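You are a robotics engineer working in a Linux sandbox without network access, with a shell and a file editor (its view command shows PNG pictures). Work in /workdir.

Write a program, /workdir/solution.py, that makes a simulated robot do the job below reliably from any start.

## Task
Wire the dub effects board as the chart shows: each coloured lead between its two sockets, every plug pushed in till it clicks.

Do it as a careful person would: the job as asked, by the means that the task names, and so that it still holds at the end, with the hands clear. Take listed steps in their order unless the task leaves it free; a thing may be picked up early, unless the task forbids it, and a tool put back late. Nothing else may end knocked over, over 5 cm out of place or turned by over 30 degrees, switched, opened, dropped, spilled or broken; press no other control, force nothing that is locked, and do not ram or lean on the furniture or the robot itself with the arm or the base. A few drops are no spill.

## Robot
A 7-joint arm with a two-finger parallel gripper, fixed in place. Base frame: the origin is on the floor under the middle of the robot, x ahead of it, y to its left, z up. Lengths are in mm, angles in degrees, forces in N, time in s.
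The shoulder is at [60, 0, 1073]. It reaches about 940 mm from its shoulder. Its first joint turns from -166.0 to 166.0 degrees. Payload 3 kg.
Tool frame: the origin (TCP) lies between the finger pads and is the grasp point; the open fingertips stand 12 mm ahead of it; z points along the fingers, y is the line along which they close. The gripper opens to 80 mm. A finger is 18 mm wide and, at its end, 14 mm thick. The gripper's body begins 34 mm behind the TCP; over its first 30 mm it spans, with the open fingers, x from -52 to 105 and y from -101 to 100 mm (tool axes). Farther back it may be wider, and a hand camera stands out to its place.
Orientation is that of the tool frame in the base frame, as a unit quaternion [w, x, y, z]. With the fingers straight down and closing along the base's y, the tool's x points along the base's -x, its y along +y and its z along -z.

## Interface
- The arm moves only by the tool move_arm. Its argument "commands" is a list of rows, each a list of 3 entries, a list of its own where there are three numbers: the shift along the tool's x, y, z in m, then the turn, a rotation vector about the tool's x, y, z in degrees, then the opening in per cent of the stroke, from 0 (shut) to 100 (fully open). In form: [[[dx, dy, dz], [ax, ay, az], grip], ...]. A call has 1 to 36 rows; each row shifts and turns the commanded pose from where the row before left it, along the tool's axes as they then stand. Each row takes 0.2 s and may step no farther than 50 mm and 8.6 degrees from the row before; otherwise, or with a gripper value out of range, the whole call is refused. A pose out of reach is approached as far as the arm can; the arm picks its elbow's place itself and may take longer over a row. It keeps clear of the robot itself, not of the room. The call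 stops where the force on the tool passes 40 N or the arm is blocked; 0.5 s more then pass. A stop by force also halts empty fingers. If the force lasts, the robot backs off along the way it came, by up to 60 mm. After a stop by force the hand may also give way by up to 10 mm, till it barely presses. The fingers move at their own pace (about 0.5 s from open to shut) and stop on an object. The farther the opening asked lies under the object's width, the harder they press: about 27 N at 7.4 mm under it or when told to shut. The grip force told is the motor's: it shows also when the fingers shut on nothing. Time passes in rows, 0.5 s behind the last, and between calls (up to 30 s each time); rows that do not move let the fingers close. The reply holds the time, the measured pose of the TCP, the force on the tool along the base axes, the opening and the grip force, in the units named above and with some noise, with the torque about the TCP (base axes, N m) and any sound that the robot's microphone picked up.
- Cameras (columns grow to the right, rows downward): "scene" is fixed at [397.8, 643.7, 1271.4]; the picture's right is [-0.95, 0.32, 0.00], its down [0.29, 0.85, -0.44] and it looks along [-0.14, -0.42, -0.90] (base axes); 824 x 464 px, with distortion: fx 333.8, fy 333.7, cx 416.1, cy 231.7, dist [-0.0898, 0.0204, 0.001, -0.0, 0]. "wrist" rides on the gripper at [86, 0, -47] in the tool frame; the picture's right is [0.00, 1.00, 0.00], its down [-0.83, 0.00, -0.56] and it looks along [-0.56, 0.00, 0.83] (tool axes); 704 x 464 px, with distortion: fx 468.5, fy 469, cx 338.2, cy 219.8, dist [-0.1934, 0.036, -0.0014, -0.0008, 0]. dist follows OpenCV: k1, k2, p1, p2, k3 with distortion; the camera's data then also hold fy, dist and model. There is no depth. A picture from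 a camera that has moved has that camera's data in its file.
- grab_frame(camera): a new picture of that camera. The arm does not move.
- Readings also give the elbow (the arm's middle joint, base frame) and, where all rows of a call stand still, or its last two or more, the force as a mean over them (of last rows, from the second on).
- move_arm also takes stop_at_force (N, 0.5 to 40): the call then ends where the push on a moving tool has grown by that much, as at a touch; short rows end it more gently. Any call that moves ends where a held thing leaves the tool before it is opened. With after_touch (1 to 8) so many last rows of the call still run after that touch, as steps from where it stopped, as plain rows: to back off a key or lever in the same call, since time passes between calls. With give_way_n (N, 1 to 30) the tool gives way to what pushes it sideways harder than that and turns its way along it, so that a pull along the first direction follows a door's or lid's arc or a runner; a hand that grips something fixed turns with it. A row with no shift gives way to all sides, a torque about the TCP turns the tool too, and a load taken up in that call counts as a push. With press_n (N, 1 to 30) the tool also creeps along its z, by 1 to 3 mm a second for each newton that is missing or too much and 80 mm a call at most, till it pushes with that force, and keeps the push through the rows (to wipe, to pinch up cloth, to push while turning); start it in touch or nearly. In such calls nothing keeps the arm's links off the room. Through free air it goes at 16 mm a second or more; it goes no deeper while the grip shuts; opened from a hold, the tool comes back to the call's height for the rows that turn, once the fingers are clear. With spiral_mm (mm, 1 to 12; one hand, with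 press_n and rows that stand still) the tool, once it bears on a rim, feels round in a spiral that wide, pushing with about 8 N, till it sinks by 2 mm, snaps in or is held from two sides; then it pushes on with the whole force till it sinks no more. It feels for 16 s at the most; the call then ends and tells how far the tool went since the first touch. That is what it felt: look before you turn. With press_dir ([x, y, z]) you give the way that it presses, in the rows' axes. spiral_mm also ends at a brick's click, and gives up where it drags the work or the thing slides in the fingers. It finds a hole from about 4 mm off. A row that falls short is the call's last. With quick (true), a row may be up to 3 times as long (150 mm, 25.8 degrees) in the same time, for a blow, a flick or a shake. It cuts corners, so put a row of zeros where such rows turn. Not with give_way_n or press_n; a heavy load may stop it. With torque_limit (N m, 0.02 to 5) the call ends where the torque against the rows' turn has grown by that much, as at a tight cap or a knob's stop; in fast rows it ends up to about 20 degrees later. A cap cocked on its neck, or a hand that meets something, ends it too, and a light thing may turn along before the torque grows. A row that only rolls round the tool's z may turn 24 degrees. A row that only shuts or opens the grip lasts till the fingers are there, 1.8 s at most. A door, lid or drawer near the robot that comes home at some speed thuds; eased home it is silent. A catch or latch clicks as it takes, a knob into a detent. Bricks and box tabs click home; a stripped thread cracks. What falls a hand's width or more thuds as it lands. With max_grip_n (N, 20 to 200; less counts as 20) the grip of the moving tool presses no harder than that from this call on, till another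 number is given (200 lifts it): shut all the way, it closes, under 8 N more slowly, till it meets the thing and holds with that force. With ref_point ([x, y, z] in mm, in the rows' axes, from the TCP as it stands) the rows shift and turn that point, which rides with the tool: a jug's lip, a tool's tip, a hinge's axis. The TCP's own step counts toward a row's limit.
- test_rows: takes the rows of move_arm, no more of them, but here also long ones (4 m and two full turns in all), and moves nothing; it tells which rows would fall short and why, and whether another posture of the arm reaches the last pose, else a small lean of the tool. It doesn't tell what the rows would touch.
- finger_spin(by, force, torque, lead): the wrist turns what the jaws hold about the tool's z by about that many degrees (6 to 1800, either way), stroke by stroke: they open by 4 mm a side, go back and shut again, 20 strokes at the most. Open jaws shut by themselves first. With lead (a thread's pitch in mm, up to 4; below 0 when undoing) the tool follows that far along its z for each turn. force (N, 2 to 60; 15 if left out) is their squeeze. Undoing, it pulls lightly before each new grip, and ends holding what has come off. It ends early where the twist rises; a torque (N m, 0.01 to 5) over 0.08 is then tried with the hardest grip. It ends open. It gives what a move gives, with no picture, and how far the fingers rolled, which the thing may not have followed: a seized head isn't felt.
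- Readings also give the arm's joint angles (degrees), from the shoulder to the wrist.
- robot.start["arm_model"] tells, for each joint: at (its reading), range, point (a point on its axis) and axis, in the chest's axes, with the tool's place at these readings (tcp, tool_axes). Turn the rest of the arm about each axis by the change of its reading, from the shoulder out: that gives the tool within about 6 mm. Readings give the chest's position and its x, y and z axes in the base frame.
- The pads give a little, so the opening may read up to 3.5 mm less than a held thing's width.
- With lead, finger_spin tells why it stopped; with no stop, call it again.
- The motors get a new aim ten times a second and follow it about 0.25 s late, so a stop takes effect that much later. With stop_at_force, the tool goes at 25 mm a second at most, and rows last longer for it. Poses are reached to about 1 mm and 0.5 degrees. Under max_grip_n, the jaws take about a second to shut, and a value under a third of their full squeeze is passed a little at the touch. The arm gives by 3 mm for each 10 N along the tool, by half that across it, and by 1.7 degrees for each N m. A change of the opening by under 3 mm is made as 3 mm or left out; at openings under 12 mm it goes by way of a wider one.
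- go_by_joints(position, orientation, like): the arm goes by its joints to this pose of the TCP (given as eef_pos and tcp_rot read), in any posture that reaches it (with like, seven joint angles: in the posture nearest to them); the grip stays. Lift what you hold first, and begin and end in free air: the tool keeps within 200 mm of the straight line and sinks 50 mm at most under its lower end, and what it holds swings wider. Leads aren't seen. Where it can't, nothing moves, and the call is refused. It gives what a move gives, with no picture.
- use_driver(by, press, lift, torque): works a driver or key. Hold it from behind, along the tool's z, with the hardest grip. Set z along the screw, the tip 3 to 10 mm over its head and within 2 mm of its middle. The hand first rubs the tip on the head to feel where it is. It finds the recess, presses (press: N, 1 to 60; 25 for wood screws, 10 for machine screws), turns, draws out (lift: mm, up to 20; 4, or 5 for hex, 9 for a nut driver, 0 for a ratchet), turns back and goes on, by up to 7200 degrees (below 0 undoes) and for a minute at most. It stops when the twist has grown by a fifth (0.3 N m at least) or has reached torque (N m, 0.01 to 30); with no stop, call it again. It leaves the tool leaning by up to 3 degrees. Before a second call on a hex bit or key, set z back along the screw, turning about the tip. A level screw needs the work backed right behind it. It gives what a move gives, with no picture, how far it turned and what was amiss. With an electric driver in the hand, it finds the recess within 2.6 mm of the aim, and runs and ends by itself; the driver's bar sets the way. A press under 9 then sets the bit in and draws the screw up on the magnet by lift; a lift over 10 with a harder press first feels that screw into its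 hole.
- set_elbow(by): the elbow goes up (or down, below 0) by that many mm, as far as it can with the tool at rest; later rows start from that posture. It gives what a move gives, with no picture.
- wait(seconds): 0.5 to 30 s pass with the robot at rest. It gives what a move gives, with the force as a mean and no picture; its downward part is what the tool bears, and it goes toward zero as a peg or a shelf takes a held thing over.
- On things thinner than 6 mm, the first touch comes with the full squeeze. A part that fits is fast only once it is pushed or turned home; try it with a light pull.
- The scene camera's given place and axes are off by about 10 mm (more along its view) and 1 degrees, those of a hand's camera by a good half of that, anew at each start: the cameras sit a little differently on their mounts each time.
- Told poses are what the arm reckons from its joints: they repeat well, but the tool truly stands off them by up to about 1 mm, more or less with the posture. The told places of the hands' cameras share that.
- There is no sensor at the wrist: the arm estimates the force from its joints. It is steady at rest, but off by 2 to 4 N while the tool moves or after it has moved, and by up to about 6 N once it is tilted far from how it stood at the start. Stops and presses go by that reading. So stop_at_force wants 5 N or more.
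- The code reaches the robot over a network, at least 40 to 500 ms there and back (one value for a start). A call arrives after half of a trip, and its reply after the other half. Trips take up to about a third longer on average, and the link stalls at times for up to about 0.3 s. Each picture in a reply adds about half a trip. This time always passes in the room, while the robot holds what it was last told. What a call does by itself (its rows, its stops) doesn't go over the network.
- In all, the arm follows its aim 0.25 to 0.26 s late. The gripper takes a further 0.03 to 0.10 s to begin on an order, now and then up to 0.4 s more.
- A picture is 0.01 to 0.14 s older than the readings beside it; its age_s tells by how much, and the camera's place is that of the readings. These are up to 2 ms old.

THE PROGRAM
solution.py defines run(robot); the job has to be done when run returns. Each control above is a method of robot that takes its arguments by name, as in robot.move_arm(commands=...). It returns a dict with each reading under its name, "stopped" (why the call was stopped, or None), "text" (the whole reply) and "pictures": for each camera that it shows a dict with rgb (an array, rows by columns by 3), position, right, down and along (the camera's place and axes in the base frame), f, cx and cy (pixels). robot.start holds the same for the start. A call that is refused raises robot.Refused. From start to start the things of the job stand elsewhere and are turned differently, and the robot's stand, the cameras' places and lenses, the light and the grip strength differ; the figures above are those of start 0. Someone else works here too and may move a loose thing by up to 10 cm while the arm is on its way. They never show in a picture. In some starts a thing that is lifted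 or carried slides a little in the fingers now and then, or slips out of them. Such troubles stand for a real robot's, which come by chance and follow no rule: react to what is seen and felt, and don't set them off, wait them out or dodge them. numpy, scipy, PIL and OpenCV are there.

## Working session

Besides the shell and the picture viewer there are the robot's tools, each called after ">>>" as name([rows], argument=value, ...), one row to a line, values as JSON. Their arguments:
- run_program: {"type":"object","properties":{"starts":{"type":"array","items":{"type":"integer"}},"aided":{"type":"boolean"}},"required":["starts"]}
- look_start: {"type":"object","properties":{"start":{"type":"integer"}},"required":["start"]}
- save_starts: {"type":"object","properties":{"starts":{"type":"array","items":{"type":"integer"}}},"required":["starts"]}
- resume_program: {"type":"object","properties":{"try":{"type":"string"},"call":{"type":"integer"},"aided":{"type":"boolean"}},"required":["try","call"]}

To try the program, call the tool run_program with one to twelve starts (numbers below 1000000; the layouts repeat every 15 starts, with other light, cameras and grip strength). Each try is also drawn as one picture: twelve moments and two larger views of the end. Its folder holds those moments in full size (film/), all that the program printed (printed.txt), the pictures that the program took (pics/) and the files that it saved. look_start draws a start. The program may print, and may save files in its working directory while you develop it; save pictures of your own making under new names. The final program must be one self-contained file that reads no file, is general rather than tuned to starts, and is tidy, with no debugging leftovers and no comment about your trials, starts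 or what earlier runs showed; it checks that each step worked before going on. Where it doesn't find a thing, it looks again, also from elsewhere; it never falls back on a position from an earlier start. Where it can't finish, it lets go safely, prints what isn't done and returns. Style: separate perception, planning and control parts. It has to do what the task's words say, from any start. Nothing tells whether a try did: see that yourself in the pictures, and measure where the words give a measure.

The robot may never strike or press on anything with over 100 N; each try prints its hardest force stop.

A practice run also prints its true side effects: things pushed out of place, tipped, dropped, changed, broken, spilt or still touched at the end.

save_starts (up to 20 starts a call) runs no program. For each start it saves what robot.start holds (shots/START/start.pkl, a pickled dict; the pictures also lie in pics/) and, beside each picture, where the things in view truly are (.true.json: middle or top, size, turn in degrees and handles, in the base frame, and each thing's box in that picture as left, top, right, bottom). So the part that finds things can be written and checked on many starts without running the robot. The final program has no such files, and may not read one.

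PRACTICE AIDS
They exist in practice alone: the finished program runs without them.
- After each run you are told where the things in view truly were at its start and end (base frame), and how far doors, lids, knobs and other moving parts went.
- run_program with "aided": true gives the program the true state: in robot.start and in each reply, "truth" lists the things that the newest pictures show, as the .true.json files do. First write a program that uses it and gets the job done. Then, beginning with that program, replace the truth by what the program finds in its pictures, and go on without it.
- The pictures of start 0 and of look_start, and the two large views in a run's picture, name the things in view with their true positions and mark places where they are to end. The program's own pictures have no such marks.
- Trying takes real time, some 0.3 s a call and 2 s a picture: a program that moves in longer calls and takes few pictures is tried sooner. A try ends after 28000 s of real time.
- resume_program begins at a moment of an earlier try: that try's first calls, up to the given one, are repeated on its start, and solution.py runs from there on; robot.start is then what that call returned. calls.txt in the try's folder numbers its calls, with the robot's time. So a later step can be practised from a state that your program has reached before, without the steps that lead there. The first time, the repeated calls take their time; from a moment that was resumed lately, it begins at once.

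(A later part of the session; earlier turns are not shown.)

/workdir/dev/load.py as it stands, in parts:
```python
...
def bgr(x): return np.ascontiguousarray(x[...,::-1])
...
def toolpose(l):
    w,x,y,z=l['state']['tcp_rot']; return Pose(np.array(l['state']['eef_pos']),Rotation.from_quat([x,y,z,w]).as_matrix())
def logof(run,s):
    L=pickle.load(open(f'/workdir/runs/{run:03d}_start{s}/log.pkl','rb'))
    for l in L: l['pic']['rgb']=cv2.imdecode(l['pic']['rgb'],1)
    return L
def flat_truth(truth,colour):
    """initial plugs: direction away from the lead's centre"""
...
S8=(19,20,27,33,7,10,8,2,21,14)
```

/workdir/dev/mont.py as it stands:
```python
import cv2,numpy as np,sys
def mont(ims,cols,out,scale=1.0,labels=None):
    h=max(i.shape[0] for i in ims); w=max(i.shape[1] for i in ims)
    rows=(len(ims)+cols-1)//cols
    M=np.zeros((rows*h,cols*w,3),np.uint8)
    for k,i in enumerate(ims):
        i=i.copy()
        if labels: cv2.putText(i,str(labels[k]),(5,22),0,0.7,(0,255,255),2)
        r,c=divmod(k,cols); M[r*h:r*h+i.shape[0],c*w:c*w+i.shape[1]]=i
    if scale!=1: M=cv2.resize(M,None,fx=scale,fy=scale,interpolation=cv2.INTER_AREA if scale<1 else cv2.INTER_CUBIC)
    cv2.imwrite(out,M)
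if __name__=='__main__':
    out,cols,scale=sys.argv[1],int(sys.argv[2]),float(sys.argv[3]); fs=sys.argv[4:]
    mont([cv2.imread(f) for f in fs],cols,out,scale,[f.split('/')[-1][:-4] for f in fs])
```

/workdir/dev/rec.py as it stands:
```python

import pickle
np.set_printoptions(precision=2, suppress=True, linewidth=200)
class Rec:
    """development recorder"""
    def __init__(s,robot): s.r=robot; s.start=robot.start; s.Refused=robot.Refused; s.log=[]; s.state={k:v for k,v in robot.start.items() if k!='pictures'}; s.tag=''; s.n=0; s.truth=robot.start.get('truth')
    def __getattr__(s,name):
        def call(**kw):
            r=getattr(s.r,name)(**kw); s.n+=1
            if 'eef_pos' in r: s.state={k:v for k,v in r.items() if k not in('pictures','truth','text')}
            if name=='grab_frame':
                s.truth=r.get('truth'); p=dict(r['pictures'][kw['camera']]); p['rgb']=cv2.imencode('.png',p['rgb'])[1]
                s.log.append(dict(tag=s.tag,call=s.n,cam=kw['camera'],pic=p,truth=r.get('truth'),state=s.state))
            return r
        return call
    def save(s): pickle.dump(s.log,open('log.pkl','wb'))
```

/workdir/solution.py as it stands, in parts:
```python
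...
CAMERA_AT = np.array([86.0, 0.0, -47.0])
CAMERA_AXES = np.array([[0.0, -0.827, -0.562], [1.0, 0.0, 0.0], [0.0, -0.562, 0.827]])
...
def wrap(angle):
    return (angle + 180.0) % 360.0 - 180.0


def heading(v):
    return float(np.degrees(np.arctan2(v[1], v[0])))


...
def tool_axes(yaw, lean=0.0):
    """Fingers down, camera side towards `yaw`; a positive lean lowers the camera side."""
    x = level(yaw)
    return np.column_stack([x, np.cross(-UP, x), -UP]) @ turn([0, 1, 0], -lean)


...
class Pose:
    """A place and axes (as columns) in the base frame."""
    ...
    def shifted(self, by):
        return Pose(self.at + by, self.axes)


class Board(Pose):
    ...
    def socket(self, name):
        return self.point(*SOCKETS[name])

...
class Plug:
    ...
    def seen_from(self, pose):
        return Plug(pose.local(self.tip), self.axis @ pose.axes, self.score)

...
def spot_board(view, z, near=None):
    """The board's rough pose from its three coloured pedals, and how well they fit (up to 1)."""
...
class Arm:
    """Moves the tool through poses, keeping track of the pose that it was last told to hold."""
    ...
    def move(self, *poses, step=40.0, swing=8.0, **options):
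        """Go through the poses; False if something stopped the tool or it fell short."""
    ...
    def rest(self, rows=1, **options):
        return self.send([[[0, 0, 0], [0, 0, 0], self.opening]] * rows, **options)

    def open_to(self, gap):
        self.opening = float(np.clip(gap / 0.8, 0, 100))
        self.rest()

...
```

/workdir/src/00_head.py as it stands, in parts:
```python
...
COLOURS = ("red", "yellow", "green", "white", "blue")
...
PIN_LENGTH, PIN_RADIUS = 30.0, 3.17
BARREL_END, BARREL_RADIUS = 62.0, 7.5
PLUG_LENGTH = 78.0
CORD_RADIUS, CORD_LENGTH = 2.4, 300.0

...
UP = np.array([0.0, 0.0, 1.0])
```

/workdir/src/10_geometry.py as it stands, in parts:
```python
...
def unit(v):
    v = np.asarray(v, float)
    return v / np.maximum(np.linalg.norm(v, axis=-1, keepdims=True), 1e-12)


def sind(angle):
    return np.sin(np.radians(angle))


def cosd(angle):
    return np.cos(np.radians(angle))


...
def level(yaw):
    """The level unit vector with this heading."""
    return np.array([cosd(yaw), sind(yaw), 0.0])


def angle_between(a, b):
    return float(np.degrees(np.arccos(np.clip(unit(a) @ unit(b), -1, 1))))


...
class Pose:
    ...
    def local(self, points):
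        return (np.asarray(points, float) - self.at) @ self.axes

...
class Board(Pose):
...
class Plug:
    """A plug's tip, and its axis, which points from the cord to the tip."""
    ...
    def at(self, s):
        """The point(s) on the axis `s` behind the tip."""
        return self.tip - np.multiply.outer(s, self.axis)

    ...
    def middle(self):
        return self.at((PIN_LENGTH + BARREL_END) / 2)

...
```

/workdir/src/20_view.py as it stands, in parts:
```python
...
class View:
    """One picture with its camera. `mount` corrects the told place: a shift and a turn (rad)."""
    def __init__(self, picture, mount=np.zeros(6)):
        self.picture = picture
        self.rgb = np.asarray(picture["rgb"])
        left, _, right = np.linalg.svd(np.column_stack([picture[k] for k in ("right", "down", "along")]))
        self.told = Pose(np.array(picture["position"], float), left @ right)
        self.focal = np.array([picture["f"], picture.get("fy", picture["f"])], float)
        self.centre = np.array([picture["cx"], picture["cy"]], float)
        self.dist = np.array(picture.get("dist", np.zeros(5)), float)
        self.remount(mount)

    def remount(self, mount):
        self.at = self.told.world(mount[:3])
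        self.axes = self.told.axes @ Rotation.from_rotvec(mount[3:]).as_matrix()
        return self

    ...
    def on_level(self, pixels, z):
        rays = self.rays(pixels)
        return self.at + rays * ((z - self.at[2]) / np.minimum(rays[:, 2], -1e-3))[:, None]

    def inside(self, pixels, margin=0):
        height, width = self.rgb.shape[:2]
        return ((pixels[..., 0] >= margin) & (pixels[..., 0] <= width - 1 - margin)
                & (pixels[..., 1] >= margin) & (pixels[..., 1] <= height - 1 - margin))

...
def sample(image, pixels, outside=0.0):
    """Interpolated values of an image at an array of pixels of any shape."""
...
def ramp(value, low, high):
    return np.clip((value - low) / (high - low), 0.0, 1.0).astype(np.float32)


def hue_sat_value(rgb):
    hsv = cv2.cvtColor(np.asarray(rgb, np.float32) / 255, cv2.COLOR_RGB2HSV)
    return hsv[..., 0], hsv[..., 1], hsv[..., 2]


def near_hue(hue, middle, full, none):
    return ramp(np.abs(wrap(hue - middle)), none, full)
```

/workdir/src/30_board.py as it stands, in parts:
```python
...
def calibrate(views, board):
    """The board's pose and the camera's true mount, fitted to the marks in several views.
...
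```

View /workdir/tmp/a.png

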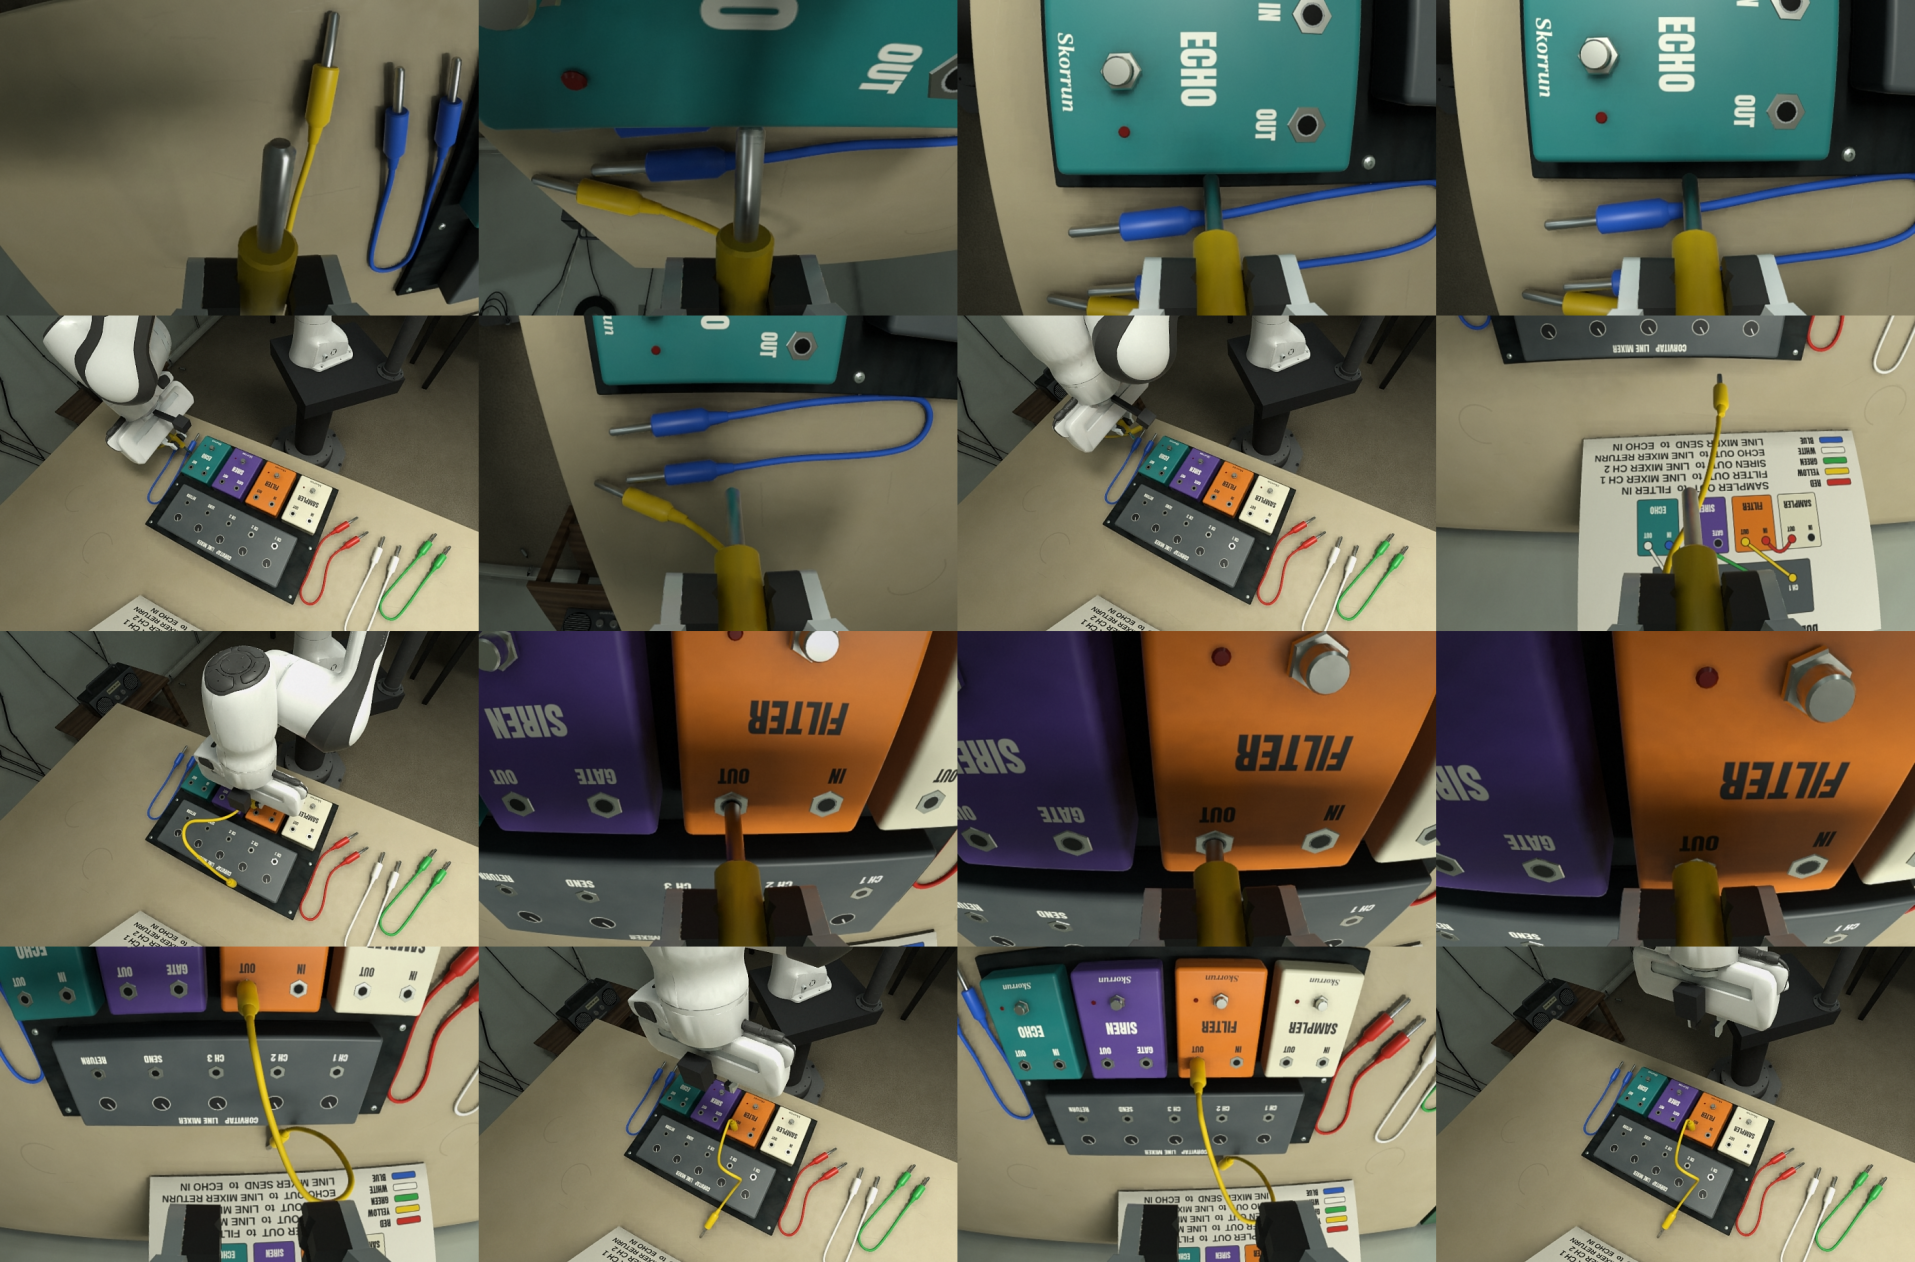

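```bash
cd /workdir && cat > src/40_plugs.py <<'EOF'

# --------------------------------------------------------------------- perception: the plugs

LEAD_HUES = {"red": (4, 10, 16), "yellow": (52, 9, 16), "green": (131, 14, 24), "blue": (220, 12, 20)}


def lead_mask(view, colour):
    """How much each pixel looks like this lead, from 0 to 1."""
    if colour not in view.masks:
        rgb = cv2.GaussianBlur(view.rgb, (0, 0), 0.7)
        hue, sat, value = hue_sat_value(rgb)
        if colour == "white":
            light = np.log(cv2.GaussianBlur(rgb.min(axis=2).astype(np.float32), (0, 0), 0.8) + 12)
            relief = cv2.morphologyEx(light, cv2.MORPH_TOPHAT, np.ones((61, 61), np.uint8))
            around = cv2.resize(cv2.medianBlur(cv2.resize(np.uint8(light * 40), None, fx=0.25, fy=0.25), 21),
                                light.shape[::-1]) / 40
            mask = ramp(np.minimum(relief, light - around), 0.06, 0.20) * ramp(sat, 0.27, 0.19) * ramp(value, 0.15, 0.3)
        else:
            least = 0.48 if colour == "yellow" else 0.38
            mask = near_hue(hue, *LEAD_HUES[colour]) * ramp(sat, least, least + 0.14) * ramp(value, 0.03, 0.08)
        view.masks[colour] = mask
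    return view.masks[colour]


# Points of a plug's outline: along its sides as (distance from the tip, radius), round the
# barrel's shoulder and round the tip as angles from the middle.
SIDES = np.array([(s, BARREL_RADIUS) for s in (33, 37, 41, 45, 49, 53, 57, 60)]
                 + [(68, 4.3), (72, 3.9), (76, 3.5)] + [(s, PIN_RADIUS) for s in (5, 9, 13, 17, 21)])
SHOULDER_ANGLES = np.array([-58, -44, -32, 32, 44, 58])
TIP_ANGLES = np.array([-40, -20, 0, 20, 40])
BARREL, BOOT, PIN, SHOULDER, TIP = range(5)
OUTLINE_PART = np.array(2 * (8 * [BARREL] + 3 * [BOOT] + 5 * [PIN]) + 6 * [SHOULDER] + 5 * [TIP])


def outline(view, tips, axes):
    """The outlines of plugs (n of them) in a picture: pixels and outward steps of 1 mm, (n, k, 2)."""
    tips, axes = tips[:, None], axes[:, None]
    offset = view.at - tips
    ahead = np.sum(offset * axes, -1, keepdims=True)
    away = np.maximum(np.linalg.norm(offset - ahead * axes, axis=-1, keepdims=True), 1.1 * BARREL_RADIUS)
    facing = unit(offset - ahead * axes)
    side = np.cross(axes, facing)
    s, radius = SIDES[:, :1], SIDES[:, 1:]
    points, normals = [], []
    for sign in (1, -1):
        normals.append(radius / away * facing + sign * np.sqrt(1 - (radius / away) ** 2) * side)
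        points.append(tips - s * axes + radius * normals[-1])
    half = np.where(ahead + PIN_LENGTH < 0, 1.0, -1.0)
    angles = SHOULDER_ANGLES[:, None]
    points.append(tips - PIN_LENGTH * axes + BARREL_RADIUS * (half * cosd(angles) * facing + sind(angles) * side))
    outward = np.cross(half * cosd(angles) * side - sind(angles) * facing, view.at - points[-1])
    normals.append(unit(outward * np.sign(np.sum(outward * axes, -1, keepdims=True))))
    ball = tips - PIN_RADIUS * axes
    onward = unit(np.cross(unit(view.at - ball), side))
    onward *= np.sign(np.sum(onward * axes, -1, keepdims=True))
    normals.append(cosd(TIP_ANGLES[:, None]) * onward + sind(TIP_ANGLES[:, None]) * side)
    points.append(ball + PIN_RADIUS * normals[-1])
    points, normals = np.concatenate(points, 1), np.concatenate(normals, 1)
    pixels = view.pixels(points)
    return pixels, view.pixels(points + normals) - pixels


def plug_fit(views, colour, tips, axes, margin):
    """How well plugs fit the lead's colour, up to 1: coloured `margin` inside the outline, not outside."""
    total, seen = np.zeros(len(tips)), np.zeros(len(tips))
    for view in views:
        mask = lead_mask(view, colour)
        pixels, outward = outline(view, tips, axes)
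        inner, outer = sample(mask, pixels - margin * outward), sample(mask, pixels + margin * outward)
        contrast = inner * (1 - outer)
        core = sample(mask, view.pixels(tips[:, None] - np.arange(35, 62, 5.0)[:, None] * axes[:, None])).mean(1)
        parts = [contrast[:, OUTLINE_PART == part].mean(1) for part in (BARREL, BOOT, SHOULDER)]
        bare_pin = 1 - np.maximum(inner, outer)[:, OUTLINE_PART == PIN].mean(1)
        shown = view.inside(pixels[:, OUTLINE_PART == BARREL], 2).all(1)
        total += shown * core * (0.45 * parts[0] + 0.2 * parts[1] + 0.25 * parts[2] + 0.1 * bare_pin)
        seen += shown
    return total / np.maximum(seen, min(2, len(views)))


def polish_plug(views, colour, plug, floor, flat=False):
    """The best fit near a rough plug, by a search that narrows step by step."""
    random = np.random.default_rng(0)
    middle, axis = plug.middle, plug.axis
    freedom = np.array([1.0, 1.0, 0.0 if flat else 1.0])
    for spread in np.geomspace(4.0, 0.25, 12):
        middles = middle + random.normal(0, spread, (160, 3)) * freedom
        axes = unit(axis + random.normal(0, spread / 18, (160, 3)) * freedom)
        middles[:, 2] = np.maximum(middles[:, 2], floor - 2)
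        fits = plug_fit(views, colour, middles + PLUG_MIDDLE * axes, axes, np.clip(spread, 1.0, 2.5))
        best = np.argsort(-fits)[:10]
        middle, axis = middles[best].mean(0), unit(axes[best].mean(0))
    tip = middle + PLUG_MIDDLE * axis
    return Plug(tip, axis, float(plug_fit(views, colour, tip[None], axis[None], 2.0)[0]))


def thickness(view, colour):
    """Each pixel's distance to the edge of the lead's colour, as an angle of view (rad)."""
    solid = cv2.morphologyEx(np.uint8(lead_mask(view, colour) > 0.45), cv2.MORPH_CLOSE, np.ones((3, 3), np.uint8))
    return cv2.GaussianBlur(cv2.distanceTransform(solid, cv2.DIST_L2, 5), (0, 0), 1.0) / view.focal[0]


def barrel_spots(views, colour, heights, allowed):
    """Points at which the views show something of the colour that is as thick as a barrel."""
    maps = [thickness(view, colour) for view in views]
    spots = []
    for view, thick in zip(views, maps):
        ridge = (thick >= cv2.dilate(thick, np.ones((7, 7), np.uint8))) & (thick > 0.008)
        pixels = np.argwhere(ridge)[:, ::-1]
        if not len(pixels):
            continue
        points = np.stack([view.on_level(pixels, z) for z in heights], 1)
        fit, seen = np.zeros(points.shape[:2]), np.zeros(points.shape[:2])
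        for other, other_thick in zip(views, maps):
            there = other.pixels(points)
            radius = sample(other_thick, there) * ((points - other.at) @ other.axes[:, 2])
            fit += ramp(radius, 3.0, 6.3) * ramp(radius, 12.0, 9.0)
            seen += other.inside(there, 4)
        fit = fit / np.maximum(seen, min(2, len(views))) * allowed(points)
        fit -= 0.0005 * np.arange(len(heights))
        spots += [(row.max(), line[row.argmax()]) for row, line in zip(fit, points) if row.max() > 0.55]
    chosen = []
    for _, point in sorted(spots, key=lambda spot: -spot[0]):
        if all(np.linalg.norm(point - other) > 12 for other in chosen):
            chosen.append(point)
    return chosen[:24]


def sphere_directions(count):
    z = 1 - (np.arange(count) + 0.5) * 2 / count
    yaw = np.arange(count) * 137.508
    return np.column_stack([np.sqrt(1 - z * z) * cosd(yaw), np.sqrt(1 - z * z) * sind(yaw), z])


def find_plugs(views, colour, table_z, allowed=lambda points: 1.0, flat=False):
    """The plugs of a colour that the views show, best first. `flat` ones lie on the table.

    One view is enough for flat plugs; any other pose takes two views from different places.
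    """
    floor = table_z + BARREL_RADIUS
    heights = [floor] if flat else floor + np.arange(0, 150, 3.0)
    directions = np.array([level(yaw) for yaw in range(0, 360, 10)]) if flat else sphere_directions(220)
    axes = np.tile(directions, (3, 1))
    reach = PLUG_MIDDLE + np.repeat([-7.0, 0.0, 7.0], len(directions))[:, None]
    rough = []
    for spot in barrel_spots(views, colour, heights, allowed):
        fits = plug_fit(views, colour, spot + reach * axes, axes, 2.5)
        for _ in range(2):
            best = np.argmax(fits)
            rough.append(Plug(spot + reach[best] * axes[best], axes[best], fits[best]))
            fits[axes @ axes[best] > 0.3] = 0
    rough = sorted((plug for plug in rough if plug.score > 0.3), key=lambda plug: -plug.score)[:10]
    plugs = []
    for plug in sorted((polish_plug(views, colour, plug, floor, flat) for plug in rough), key=lambda plug: -plug.score):
        if plug.score > 0.5 and all(np.linalg.norm(plug.middle - other.middle) > 13 for other in plugs):
            plugs.append(plug)
    return plugs
EOF
python3 - <<'EOF'
import re
s=open('/workdir/src/00_head.py').read()
s=s.replace("PLUG_LENGTH = 78.0\n","PLUG_MIDDLE, PLUG_LENGTH = 46.0, 78.0\n")
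open('/workdir/src/00_head.py','w').write(s)
s=open('/workdir/src/10_geometry.py').read()
s=s.replace("self.at((PIN_LENGTH + BARREL_END) / 2)","self.at(PLUG_MIDDLE)")
open('/workdir/src/10_geometry.py','w').write(s)
s=open('/workdir/src/20_view.py').read()
s=s.replace("        self.remount(mount)\n\n    def remount","        self.masks = {}\n        self.remount(mount)\n\n    def remount")
open('/workdir/src/20_view.py','w').write(s)
EOF
cat > tmp/t9.py <<'EOF'
exec(open('/workdir/dev/load.py').read())
import time
cal=pickle.load(open('tmp/cal8.pkl','rb'))
for s in S8:
    L=[l for l in logof(8,s) if l['tag']=='leads']; at,yaw,m=cal[s]; b=Board(at,yaw)
    V=[View(l['pic'],m) for l in L]
    for c in COLOURS:
        k=(0,1) if c in('blue','yellow') else (2,3,4)
        T=max((flat_truth(L[i]['truth'],c) for i in k),key=len)
        o=f'{s} {c:6s}'
        for flat,vs in((True,[V[k[0]]]),(False,[V[i] for i in k])):
            t=time.time(); P=find_plugs(vs,c,b.table_z,flat=flat); t=time.time()-t
            o+=f' | {t:.1f}s'
            for p in P:
                q=min(T,key=lambda q:np.linalg.norm(q.middle-p.middle)); e=p.middle-q.middle
                o+=f' [{p.score:.2f} e{np.linalg.norm(e):.1f} z{e[2]:.1f} a{angle_between(p.axis,q.axis):.0f}]'
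        print(o)
EOF
python3 tmp/t9.py
```

```text
19 red    | 0.1s [1.00 e0.6 z0.3 a0] [1.00 e1.0 z0.3 a0] | 0.4s [1.00 e0.6 z0.2 a0] [1.00 e1.1 z0.3 a1]
19 yellow | 0.1s [1.00 e1.1 z0.3 a0] [0.96 e0.5 z0.3 a0] | 0.2s [0.99 e1.0 z-0.3 a2] [0.98 e0.6 z-0.1 a2]
19 green  | 0.1s [0.90 e2.0 z0.3 a2] [0.89 e2.0 z0.3 a2] | 0.5s [0.93 e2.1 z1.0 a5] [0.91 e2.0 z1.2 a9]
19 white  | 0.2s [0.96 e0.8 z0.3 a0] [0.78 e1.0 z0.3 a2] [0.71 e194.4 z0.3 a175] [0.67 e252.0 z0.3 a104] [0.66 e207.6 z0.3 a77] [0.60 e258.0 z0.3 a172] [0.56 e512.0 z0.3 a174] | 0.6s [0.83 e1.8 z1.8 a3] [0.76 e2.8 z2.7 a7] [0.68 e176.7 z31.1 a168] [0.63 e191.0 z31.1 a73]
19 blue   | 0.1s [1.00 e1.2 z0.3 a0] [1.00 e1.7 z0.3 a1] | 0.2s [1.00 e1.5 z-0.2 a3] [1.00 e1.9 z-0.1 a1]
20 red    | 0.1s [1.00 e0.5 z0.4 a0] [1.00 e0.5 z0.4 a0] | 0.5s [1.00 e0.3 z-0.0 a0] [1.00 e0.4 z0.4 a2]
20 yellow | 0.1s [1.00 e0.7 z0.4 a0] [1.00 e1.3 z0.4 a0] | 0.2s [1.00 e0.6 z-0.1 a1] [1.00 e1.4 z0.6 a4]
20 green  | 0.1s [0.97 e1.7 z0.4 a1] [0.86 e2.8 z0.4 a3] | 0.5s [0.91 e1.9 z0.6 a6] [0.88 e2.7 z0.3 a6]
20 white  | 0.2s [0.98 e1.8 z0.4 a0] [0.87 e1.3 z0.4 a0] [0.67 e235.9 z0.4 a92] [0.67 e222.3 z0.4 a173] [0.67 e278.7 z0.4 a93] [0.62 e282.7 z0.4 a6] | 0.7s [0.86 e1.8 z1.2 a2] [0.79 e1.3 z1.0 a3] [0.64 e203.0 z32.6 a168] [0.62 e218.0 z30.1 a86]
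20 blue   | 0.1s [1.00 e0.9 z0.4 a1] [1.00 e0.8 z0.4 a0] | 0.3s [1.00 e0.6 z-0.5 a2] [1.00 e0.8 z-0.1 a3]
27 red    | 0.1s [1.00 e1.1 z0.9 a1] [1.00 e1.3 z0.9 a1] | 0.3s [1.00 e2.6 z2.5 a8] [1.00 e1.1 z0.6 a1]
27 yellow | 0.1s [1.00 e2.7 z0.9 a1] [1.00 e2.6 z0.9 a0] | 0.2s [1.00 e2.6 z0.3 a1] [0.99 e2.7 z0.6 a2]
27 green  | 0.1s [1.00 e1.9 z0.9 a1] [0.99 e1.7 z0.9 a1] | 0.4s [0.99 e1.8 z1.1 a1] [0.98 e1.8 z0.9 a1]
27 white  | 0.2s [0.95 e3.7 z0.9 a0] [0.91 e3.9 z0.9 a1] [0.69 e124.6 z0.9 a2] [0.69 e223.6 z0.9 a87] [0.66 e122.8 z0.9 a172] [0.56 e232.3 z0.9 a177] [0.56 e268.9 z0.9 a3] | 0.8s [0.81 e3.9 z1.6 a5] [0.81 e3.9 z2.4 a6] [0.67 e269.3 z4.9 a79] [0.62 e201.9 z38.0 a77] [0.56 e215.6 z26.2 a158]
27 blue   | 0.1s [1.00 e2.4 z0.9 a0] [1.00 e1.7 z0.9 a0] | 0.3s [1.00 e1.9 z0.9 a2] [1.00 e2.5 z0.9 a2]
33 red    | 0.1s [1.00 e2.6 z0.4 a0] [1.00 e2.0 z0.4 a1] | 0.3s [0.98 e2.0 z0.3 a1] [0.98 e2.4 z0.2 a1]
33 yellow | 0.1s [1.00 e0.6 z0.4 a0] [1.00 e0.7 z0.4 a0] | 0.2s [1.00 e1.1 z-0.7 a2] [1.00 e1.2 z-0.5 a2]
33 green  | 0.2s [1.00 e2.0 z0.4 a0] [1.00 e2.1 z0.4 a0] | 0.3s [0.99 e2.0 z0.4 a2] [0.97 e1.8 z0.4 a2]
33 white  | 0.2s [0.95 e3.1 z0.4 a0] [0.71 e249.9 z0.4 a161] [0.70 e4.2 z0.4 a1] [0.63 e245.9 z0.4 a91] [0.57 e254.9 z0.4 a179] [0.56 e246.4 z0.4 a18] | 0.8s [0.83 e4.1 z2.3 a8] [0.76 e5.8 z5.3 a14] [0.70 e171.3 z28.4 a176] [0.68 e244.7 z2.9 a76] [0.57 e236.7 z27.4 a158]
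33 blue   | 0.1s [1.00 e1.2 z0.4 a1] [1.00 e1.4 z0.4 a1] | 0.2s [1.00 e1.4 z0.3 a2] [0.99 e1.7 z0.1 a2]
7 red    | 0.1s [1.00 e1.1 z0.6 a0] [0.94 e0.8 z0.6 a1] | 0.3s [1.00 e1.2 z0.0 a1] [1.00 e2.5 z2.4 a3]
7 yellow | 0.1s [1.00 e0.9 z0.6 a0] [0.99 e1.0 z0.6 a0] | 0.2s [1.00 e1.0 z0.4 a2] [0.99 e1.0 z0.2 a1]
7 green  | 0.1s [1.00 e2.4 z-0.4 a0] [0.99 e2.4 z0.6 a1] | 0.3s [0.98 e2.3 z-0.0 a3] [0.96 e2.4 z0.5 a6]
7 white  | 0.2s [0.98 e2.6 z0.6 a0] [0.97 e1.5 z0.6 a1] [0.67 e245.9 z0.6 a69] [0.67 e420.9 z0.6 a169] [0.63 e308.1 z0.6 a36] | 0.7s [0.89 e2.2 z1.9 a1] [0.86 e2.5 z2.0 a1] [0.68 e171.1 z30.1 a155] [0.63 e234.0 z33.3 a108]
7 blue   | 0.1s [1.00 e0.8 z0.6 a1] [1.00 e1.0 z0.6 a1] | 0.3s [1.00 e1.5 z1.3 a3] [1.00 e2.5 z2.4 a6]
10 red    | 0.1s [1.00 e1.4 z-0.9 a0] [1.00 e1.6 z-0.9 a1] | 0.5s [1.00 e1.2 z-0.4 a1] [1.00 e1.3 z-0.8 a0]
10 yellow | 0.1s [1.00 e1.2 z-0.9 a0] [1.00 e0.9 z-0.9 a0] | 0.2s [1.00 e1.0 z-0.7 a1] [1.00 e0.7 z-0.6 a1]
10 green  | 0.1s [0.99 e1.8 z-0.9 a0] [0.99 e1.8 z-0.9 a0] | 0.2s [0.99 e1.6 z-0.9 a1] [0.98 e1.7 z-0.9 a1]
10 white  | 0.2s [0.91 e2.3 z-0.9 a0] [0.90 e2.2 z-0.9 a0] [0.70 e235.7 z-0.9 a129] [0.67 e175.2 z-0.9 a147] [0.58 e245.6 z-0.9 a144] | 0.6s [0.85 e2.9 z2.7 a8] [0.84 e3.1 z2.5 a10] [0.70 e248.2 z77.1 a141] [0.64 e162.3 z31.3 a142] [0.59 e167.8 z25.1 a97] [0.59 e226.3 z17.4 a68]
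10 blue   | 0.1s [1.00 e1.5 z-0.9 a1] [1.00 e1.3 z-0.9 a0] | 0.2s [1.00 e1.6 z-1.0 a4] [1.00 e1.7 z-1.3 a3]
8 red    | 0.1s [1.00 e2.0 z0.2 a0] [1.00 e2.0 z0.2 a0] | 0.5s [1.00 e2.0 z0.5 a1] [0.99 e2.1 z0.7 a1]
8 yellow | 0.1s [1.00 e0.4 z0.2 a0] [1.00 e0.7 z0.2 a0] | 0.3s [1.00 e0.9 z0.7 a2] [1.00 e1.3 z1.3 a2]
8 green  | 0.1s [0.82 e3.2 z0.2 a3] [0.80 e3.8 z0.2 a3] | 0.4s [0.84 e3.3 z-0.5 a7] [0.84 e3.7 z-0.3 a6]
8 white  | 0.2s [0.96 e4.9 z-0.8 a0] [0.89 e5.6 z0.2 a1] [0.79 e325.3 z-0.8 a78] [0.67 e221.9 z-0.8 a9] [0.57 e242.4 z-0.8 a96] | 0.6s [0.85 e4.9 z1.4 a7] [0.82 e6.2 z4.9 a14] [0.54 e171.5 z31.5 a164]
8 blue   | 0.1s [0.99 e2.6 z0.2 a1] [0.98 e2.8 z0.2 a0] | 0.2s [1.00 e2.3 z0.7 a1] [0.99 e2.9 z0.5 a3]
2 red    | 0.1s [1.00 e1.9 z1.1 a0] [1.00 e1.5 z1.1 a1] | 0.3s [1.00 e1.9 z0.8 a0] [1.00 e1.8 z1.2 a1]
2 yellow | 0.1s [0.99 e1.7 z1.1 a0] [0.96 e1.9 z1.1 a0] | 0.2s [0.99 e1.8 z1.0 a3] [0.98 e2.6 z0.4 a4]
2 green  | 0.1s [0.90 e1.9 z1.1 a1] [0.80 e2.8 z1.1 a2] | 0.4s [0.86 e2.3 z1.1 a8] [0.81 e3.2 z0.9 a8]
2 white  | 0.2s [0.93 e2.0 z1.1 a0] [0.71 e2.1 z1.1 a2] [0.69 e387.2 z1.1 a64] | 0.7s [0.80 e3.0 z2.6 a7] [0.73 e3.3 z2.9 a8] [0.55 e373.4 z4.3 a32]
2 blue   | 0.1s [1.00 e1.7 z1.1 a1] [1.00 e2.0 z1.1 a1] | 0.3s [1.00 e1.9 z1.1 a2] [1.00 e2.2 z1.0 a1]
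21 red    | 0.1s [1.00 e1.2 z0.2 a1] [1.00 e1.2 z0.2 a0] | 0.5s [1.00 e1.3 z0.2 a1] [1.00 e1.3 z0.0 a1]
21 yellow | 0.1s [1.00 e0.9 z0.2 a1] [1.00 e1.0 z0.2 a0] | 0.2s [1.00 e0.3 z0.0 a3] [1.00 e0.4 z0.2 a4]
21 green  | 0.1s [0.99 e2.2 z0.2 a0] [0.98 e1.9 z0.2 a1] | 0.2s [0.93 e2.4 z-0.7 a4] [0.93 e2.8 z-0.8 a3]
21 white  | 0.2s [0.93 e1.3 z0.2 a0] [0.92 e0.6 z0.2 a1] [0.70 e242.3 z0.2 a116] [0.58 e248.6 z0.2 a159] [0.54 e350.8 z0.2 a143] | 0.7s [0.80 e1.4 z1.3 a4] [0.79 e1.8 z1.4 a7] [0.64 e166.2 z31.2 a157] [0.55 e176.0 z27.6 a106]
21 blue   | 0.1s [1.00 e1.6 z0.2 a0] [0.99 e1.4 z0.2 a0] | 0.2s [1.00 e1.5 z0.6 a2] [1.00 e1.4 z0.4 a1]
14 red    | 0.1s [1.00 e2.2 z1.1 a0] [1.00 e2.0 z1.1 a1] | 0.3s [1.00 e2.1 z0.9 a1] [1.00 e2.3 z1.0 a1]
14 yellow | 0.1s [1.00 e1.8 z1.1 a0] [1.00 e1.2 z1.1 a0] | 0.2s [1.00 e1.4 z0.6 a1] [1.00 e0.7 z0.6 a0]
14 green  | 0.1s [1.00 e2.2 z1.1 a1] [1.00 e2.3 z1.1 a0] | 0.6s [0.98 e2.3 z1.0 a2] [0.98 e2.3 z1.0 a2] [0.53 e205.8 z-0.5 a79]
14 white  | 0.2s [0.95 e3.2 z1.1 a1] [0.93 e3.7 z1.1 a0] [0.62 e220.7 z1.1 a93] [0.61 e220.0 z1.1 a6] [0.56 e229.0 z1.1 a179] [0.55 e268.2 z1.1 a18] | 0.8s [0.89 e5.3 z4.1 a7] [0.85 e4.4 z2.9 a7] [0.68 e269.1 z-0.3 a70]
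14 blue   | 0.1s [1.00 e1.7 z1.1 a1] [1.00 e1.7 z1.1 a1] | 0.2s [1.00 e1.7 z1.0 a1] [1.00 e2.9 z2.7 a1]
```

```bash
cd /workdir && cat > tmp/t10.py <<'EOF'
exec(open('/workdir/dev/load.py').read())
m=np.load('tmp/corr0.npy'); print(m)
ims=[]
for r,idx in ((5,(0,2,5,8,10,12)),(6,(0,3,5))):
    L=pickle.load(open(f'runs/00{r}_start0/log.pkl','rb'))
    for i in idx:
        l=L[i]
        if l['cam']!='wrist': print('scene',r,i); continue
        v=View(l['reply']['pictures']['wrist'],m); P=toolpose(l)
        t=min([t for t in l['reply']['truth'] if t['name']=='yellow plug'],key=lambda t:np.linalg.norm(np.array(t['centre'])-P.at))
        c=np.array(t['centre']); x=unit(P.axes[:,0]*[1,1,0]); a=x*sind(t['tilt'])-UP*cosd(t['tilt'])
        px,o=outline(v,(c+39*a)[None],a[None])
        im=cv2.resize(bgr(v.rgb)[164:464,270:470],None,fx=2,fy=2,interpolation=cv2.INTER_CUBIC)
        im=np.uint8(255*(im/255)**0.7)
        for p in px[0]: cv2.circle(im,tuple(np.int32(np.round((p-[270,164]+0.5)*2-0.5))),1,(0,0,255),-1)
        ims.append(im); print(r,i,P.local(c),t['tilt'])
mont(ims,5,'tmp/a.png')
EOF
python3 tmp/t10.py
```

```text
[-9.25  0.33  4.44 -0.01  0.    0.01]
5 0 [11.12 -0.24  6.12] 90
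5 2 [10.95 -0.45  5.54] 66
5 5 [ 7.94 -0.25  9.55] 38
5 8 [-0.95 -0.35 15.26] 24
5 10 [-3.98 -0.29 15.72] 28
5 12 [-3.2   0.09 16.51] 7
6 0 [-2.85 -0.15 17.18] 1
6 3 [-2.5  -0.31 15.91] 1
6 5 [-2.05 -0.52 16.76] 1
```

View /workdir/tmp/a.png

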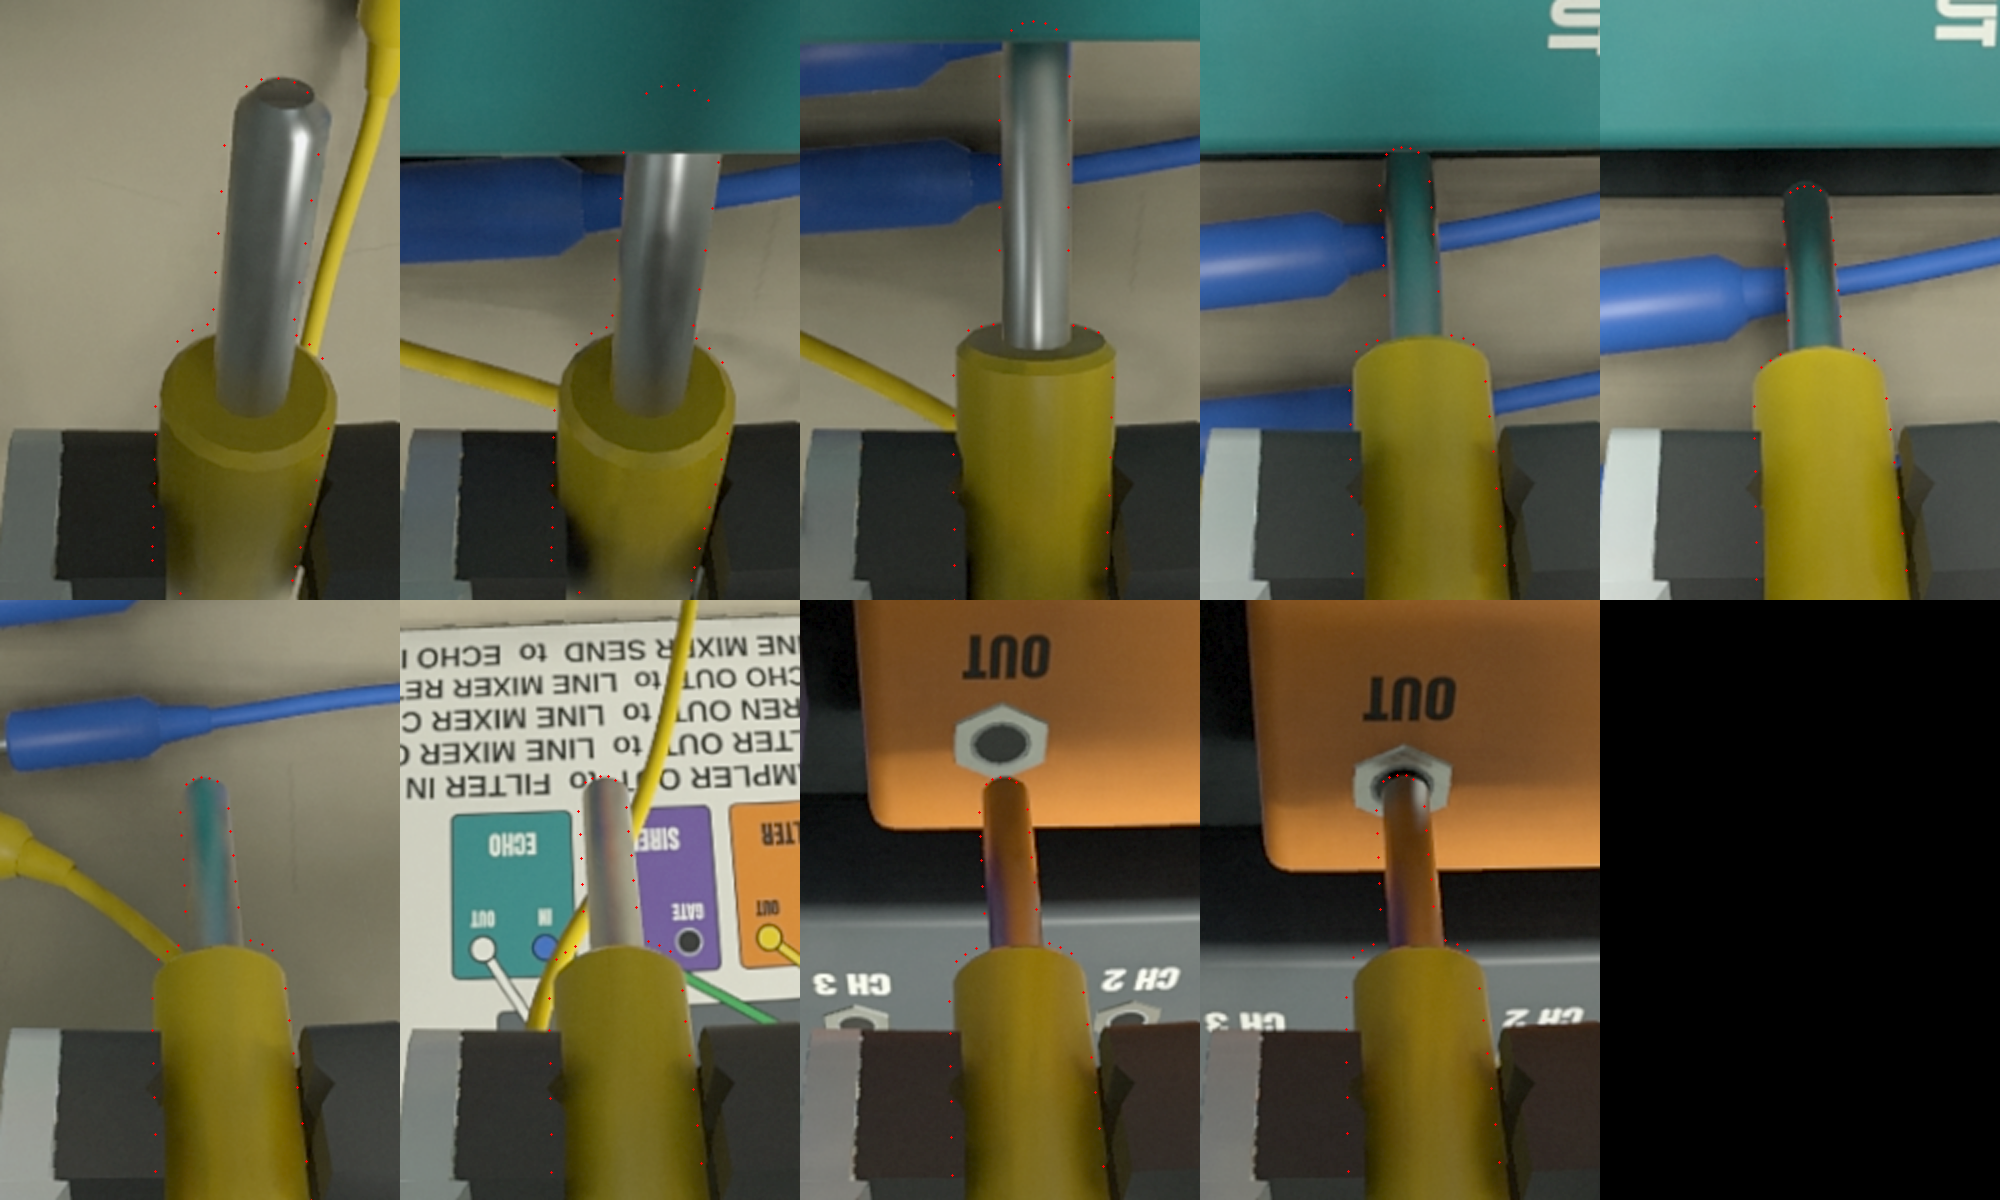

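```bash
cd /workdir && cat > dev/proto.py <<'EOF'
def viewpose(target,yaw,lean,dist):
    axes=tool_axes(yaw,lean)
    return Pose(target-axes@(CAMERA_AXES[:,2]*dist+CAMERA_AT),axes)
def yaw_of(p): return heading(np.cross(p.axes[:,1],-UP))
def lean_of(p): return float(np.degrees(np.arcsin(-p.axes[2,0])))
def rel(at,yaw): return wrap(yaw-heading(at-[60,0,0])-180-45)+45
def sweep(a,b):
    """poses from a to b turning the way the wrist allows"""
    ya,yb=yaw_of(a),yaw_of(b)
    d=rel(b.at,yb)-rel(a.at,ya)+wrap(heading(b.at-[60,0,0])-heading(a.at-[60,0,0]))
    n=int(abs(d)//60)+1
    return [Pose(a.at+(b.at-a.at)*k/n,tool_axes(ya+d*k/n,lean_of(a)+(lean_of(b)-lean_of(a))*k/n)) for k in range(1,n+1)]
def at_height(p,z): return Pose(np.array([p.at[0],p.at[1],max(z,p.at[2])]),p.axes)
class Proto:
    def __init__(s,robot):
        s.r=Rec(robot); s.arm=Arm(s.r); s.f=open('notes.txt','w')
    def note(s,*a):
        print(*a,file=s.f,flush=True)
    def say(s,tag):
        a=s.arm; s.note(f'[{s.r.n}] {tag}: t{a.reading["time"]} uvz',s.board.local(a.pose.at)+[0,0,s.board.at[2]],'F',a.force,'gap',a.gap,'q',np.round(a.reading['joint angles']),a.reading['stopped'] or '',a.reading.get('heard') or '')
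    def look(s,tag,cam='wrist'):
        s.r.tag=tag; return s.arm.look(cam)
    def travel(s,p,z=1000,**kw):
        a=at_height(s.arm.aim,z); b=at_height(p,z)
        return s.arm.move(a,*sweep(a,b),p,**kw)
    def survey(s):
        arm=s.arm; arm.opening=100.
        board,f=spot_board(View(s.r.start['pictures']['scene']),770); V=[]
        for k,(u,v,yaw,lean,dist) in enumerate([(0,20,0,-15,350),(0,40,0,-28,230),(-60,40,55,0,260),(0,40,0,14,260),(60,40,-55,0,260)]):
            p=viewpose(board.point(u,v),board.yaw-90+yaw,lean,dist); arm.move(p,p); V.append(s.look('board'))
            if k==0: board,f=spot_board(V[0],770,board)
        s.board,arm.mount,g=calibrate(V,board); s.note('board',list(s.board.at),s.board.yaw,list(arm.mount),g)
    def truth(s,colour):
        return [t for t in s.r.truth if t['name']==colour+' plug']
    def tell(s,colour):
        s.note('   truth',[(s.board.local(t['centre']).round(),t['tilt'],round(wrap(t['yaw']-s.board.yaw))) for t in s.truth(colour)])
    def held(s,colour,tag):
        s.look(tag); P=s.arm.pose
        t=min(s.truth(colour),key=lambda t:np.linalg.norm(np.array(t['centre'])-P.at))
        c=np.array(t['centre']); x=level(yaw_of(P)); a=x*sind(t['tilt'])-UP*cosd(t['tilt'])
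        h=Plug(c+39*a,a).seen_from(P); h.tip[1]=0
        s.note('   held',h.at(39),'theta',round(heading([h.axis[2],h.axis[0]])),'s at z5.7/x0',round(float((h.tip-[0,0,5.7])@h.axis),1))
        return h
    def first(s,colour,side):
        b=s.board; p=viewpose(b.point(side*350,0,-40),b.yaw-90-side*10,-12,390); s.travel(p); s.arm.rest()
        P=find_plugs([s.look('leads')],colour,b.table_z,lambda x:np.abs(b.local(x)[...,0])>198,flat=True)[:2]
        return max(P,key=lambda p:abs(b.local(p.middle)[0]))
    def second(s,colour,side,socket):
        b=s.board; V=[]
        for yaw,lean in((-35,-20),(35,-20)):
            p=viewpose(b.point(side*270,20,-40),b.yaw-90+yaw,lean,380); s.travel(p); s.arm.rest(); V.append(s.look('free'))
        s.tell(colour)
        P=find_plugs(V,colour,b.table_z,lambda x:np.linalg.norm((x-b.socket(socket))[...,:2],axis=-1)>25)
        s.note('   found',[(b.local(p.at(39)).round(),round(90+np.degrees(np.arcsin(p.axis[2]))),round(wrap(heading(p.axis)-b.yaw)),round(p.score,2)) for p in P])
        return P[0]
    def pick(s,colour,plug):
        arm=s.arm; R=tool_axes(heading(plug.axis)); G=plug.at(51)+UP*5.7; G[2]=max(G[2],s.board.table_z+13.2)
        arm.opening=28/.8; s.travel(Pose(G+UP*110,R)); arm.rest(); s.look('above'); s.tell(colour)
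        arm.move(Pose(G+UP*25,R)); s.look('near'); s.tell(colour)
        arm.move(Pose(G,R),step=8); s.say('down'); s.look('around'); s.tell(colour); arm.open_to(0); s.say('grip')
        arm.move(Pose(G+UP*90,R),step=20); s.say('lifted')
        return s.held(colour,'picked')
    def pivot(s,colour,h,side,z=850):
        arm,b=s.arm,s.board; n=-side*b.axes[:,0]; S=float((h.tip-[0,0,5.7])@h.axis); Pt=h.at(S); th=heading([h.axis[2],h.axis[0]])
        def pose(beta,phi,back=-0.5):
            R=tool_axes(heading(n),phi); ax=n*cosd(beta)-UP*sind(beta)
            return Pose(b.point(side*177,-35,-6)-n*(2.6+back)-ax*(S-3)-R@Pt,R)
        b0=90-th+25
        p=pose(b0,25,12); s.travel(p.shifted(UP*40),z,step=25); s.say('by wall'); s.look('bywall','scene'); arm.move(p,step=15)
        way=[pose(b0,25)]+[pose(be,ph) for be,ph in((32,25),(40,25),(50,20),(60,10),(65,0),(72,-10),(74,-20)) if 90-be+ph<th-3]
        arm.move(*way,step=3,swing=3); s.say('pivoted')
        arm.move(arm.aim.shifted(-n*10),step=5); arm.move(arm.aim.shifted(UP*30),step=15)
        return s.held(colour,'pivoted')
    def insert(s,colour,h,socket,yaw,z=860):
        arm,b=s.arm,s.board; th=heading([h.axis[2],h.axis[0]]); R=tool_axes(yaw,th)
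        def at(height): return Pose(b.socket(socket)+UP*height-R@h.tip,R)
        s.travel(at(8),z,step=20); arm.rest(); s.say('over '+socket); s.look('over'); s.look('over','scene'); s.tell(colour)
        arm.heard=[]
        ok=arm.move(at(-8),step=3,stop_at_force=12); s.say('entered')
        if not ok:
            arm.rest(5,press_n=20,spiral_mm=5); arm.aim=arm.pose; s.say('spiral'); s.note(arm.reading['text'][:300])
        if not arm.heard: arm.move(at(-34),step=3); s.say('pushed')
        arm.open_to(22); s.look('seated')
        arm.move(arm.aim.shifted(UP*40),step=10); arm.move(at_height(arm.aim,1000),step=25); s.say('left'); s.look('left','scene'); s.tell(colour)
    def cross(s,side):
        arm,b=s.arm,s.board; a=at_height(arm.aim,1200); yaw=b.yaw-90
        q=Pose(b.point(side*330,0,430),tool_axes(b.yaw+90*(1+side)))
        arm.move(a,step=30); s.look('high','scene'); arm.move(*sweep(a,Pose(b.point(0,-40,430),tool_axes(yaw))),step=25); s.say('crossing');s.look('high','scene')
        arm.move(*sweep(arm.aim,q),step=25); arm.rest(5); s.look('high','scene')
        arm.move(q.shifted(-UP*80),Pose(b.point(side*230,-35,100),q.axes),step=20); s.say('crossed'); s.look('laid','scene')
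    def lead(s,colour,lies,side,A,B):
        b=s.board; s.note('==',colour); print(colour,s.r.n)
        h=s.pick(colour,s.first(colour,lies))
        if lies!=side: s.cross(side)
        h=s.pivot(colour,h,side); inward=b.yaw+90*(1+side)
        s.insert(colour,h,A,inward)
        h=s.pick(colour,s.second(colour,side,A)); h=s.pivot(colour,h,side)
        s.insert(colour,h,B,heading(b.socket(B)-b.socket(A)),z=890)
def run(robot):
    p=Proto(robot)
    try:
        p.survey()
        p.lead('red',-1,-1,'SAMPLER OUT','FILTER IN')
        p.lead('blue',1,1,'ECHO IN','SEND')
        p.lead('white',-1,1,'ECHO OUT','RETURN')
        p.lead('green',-1,-1,'CH 2','SIREN OUT')
        p.lead('yellow',1,-1,'CH 1','FILTER OUT')
    finally: p.r.save()
EOF
cat src/*.py dev/rec.py dev/proto.py > solution.py; python3 -c "import solution"
```

```text
(no output)
```

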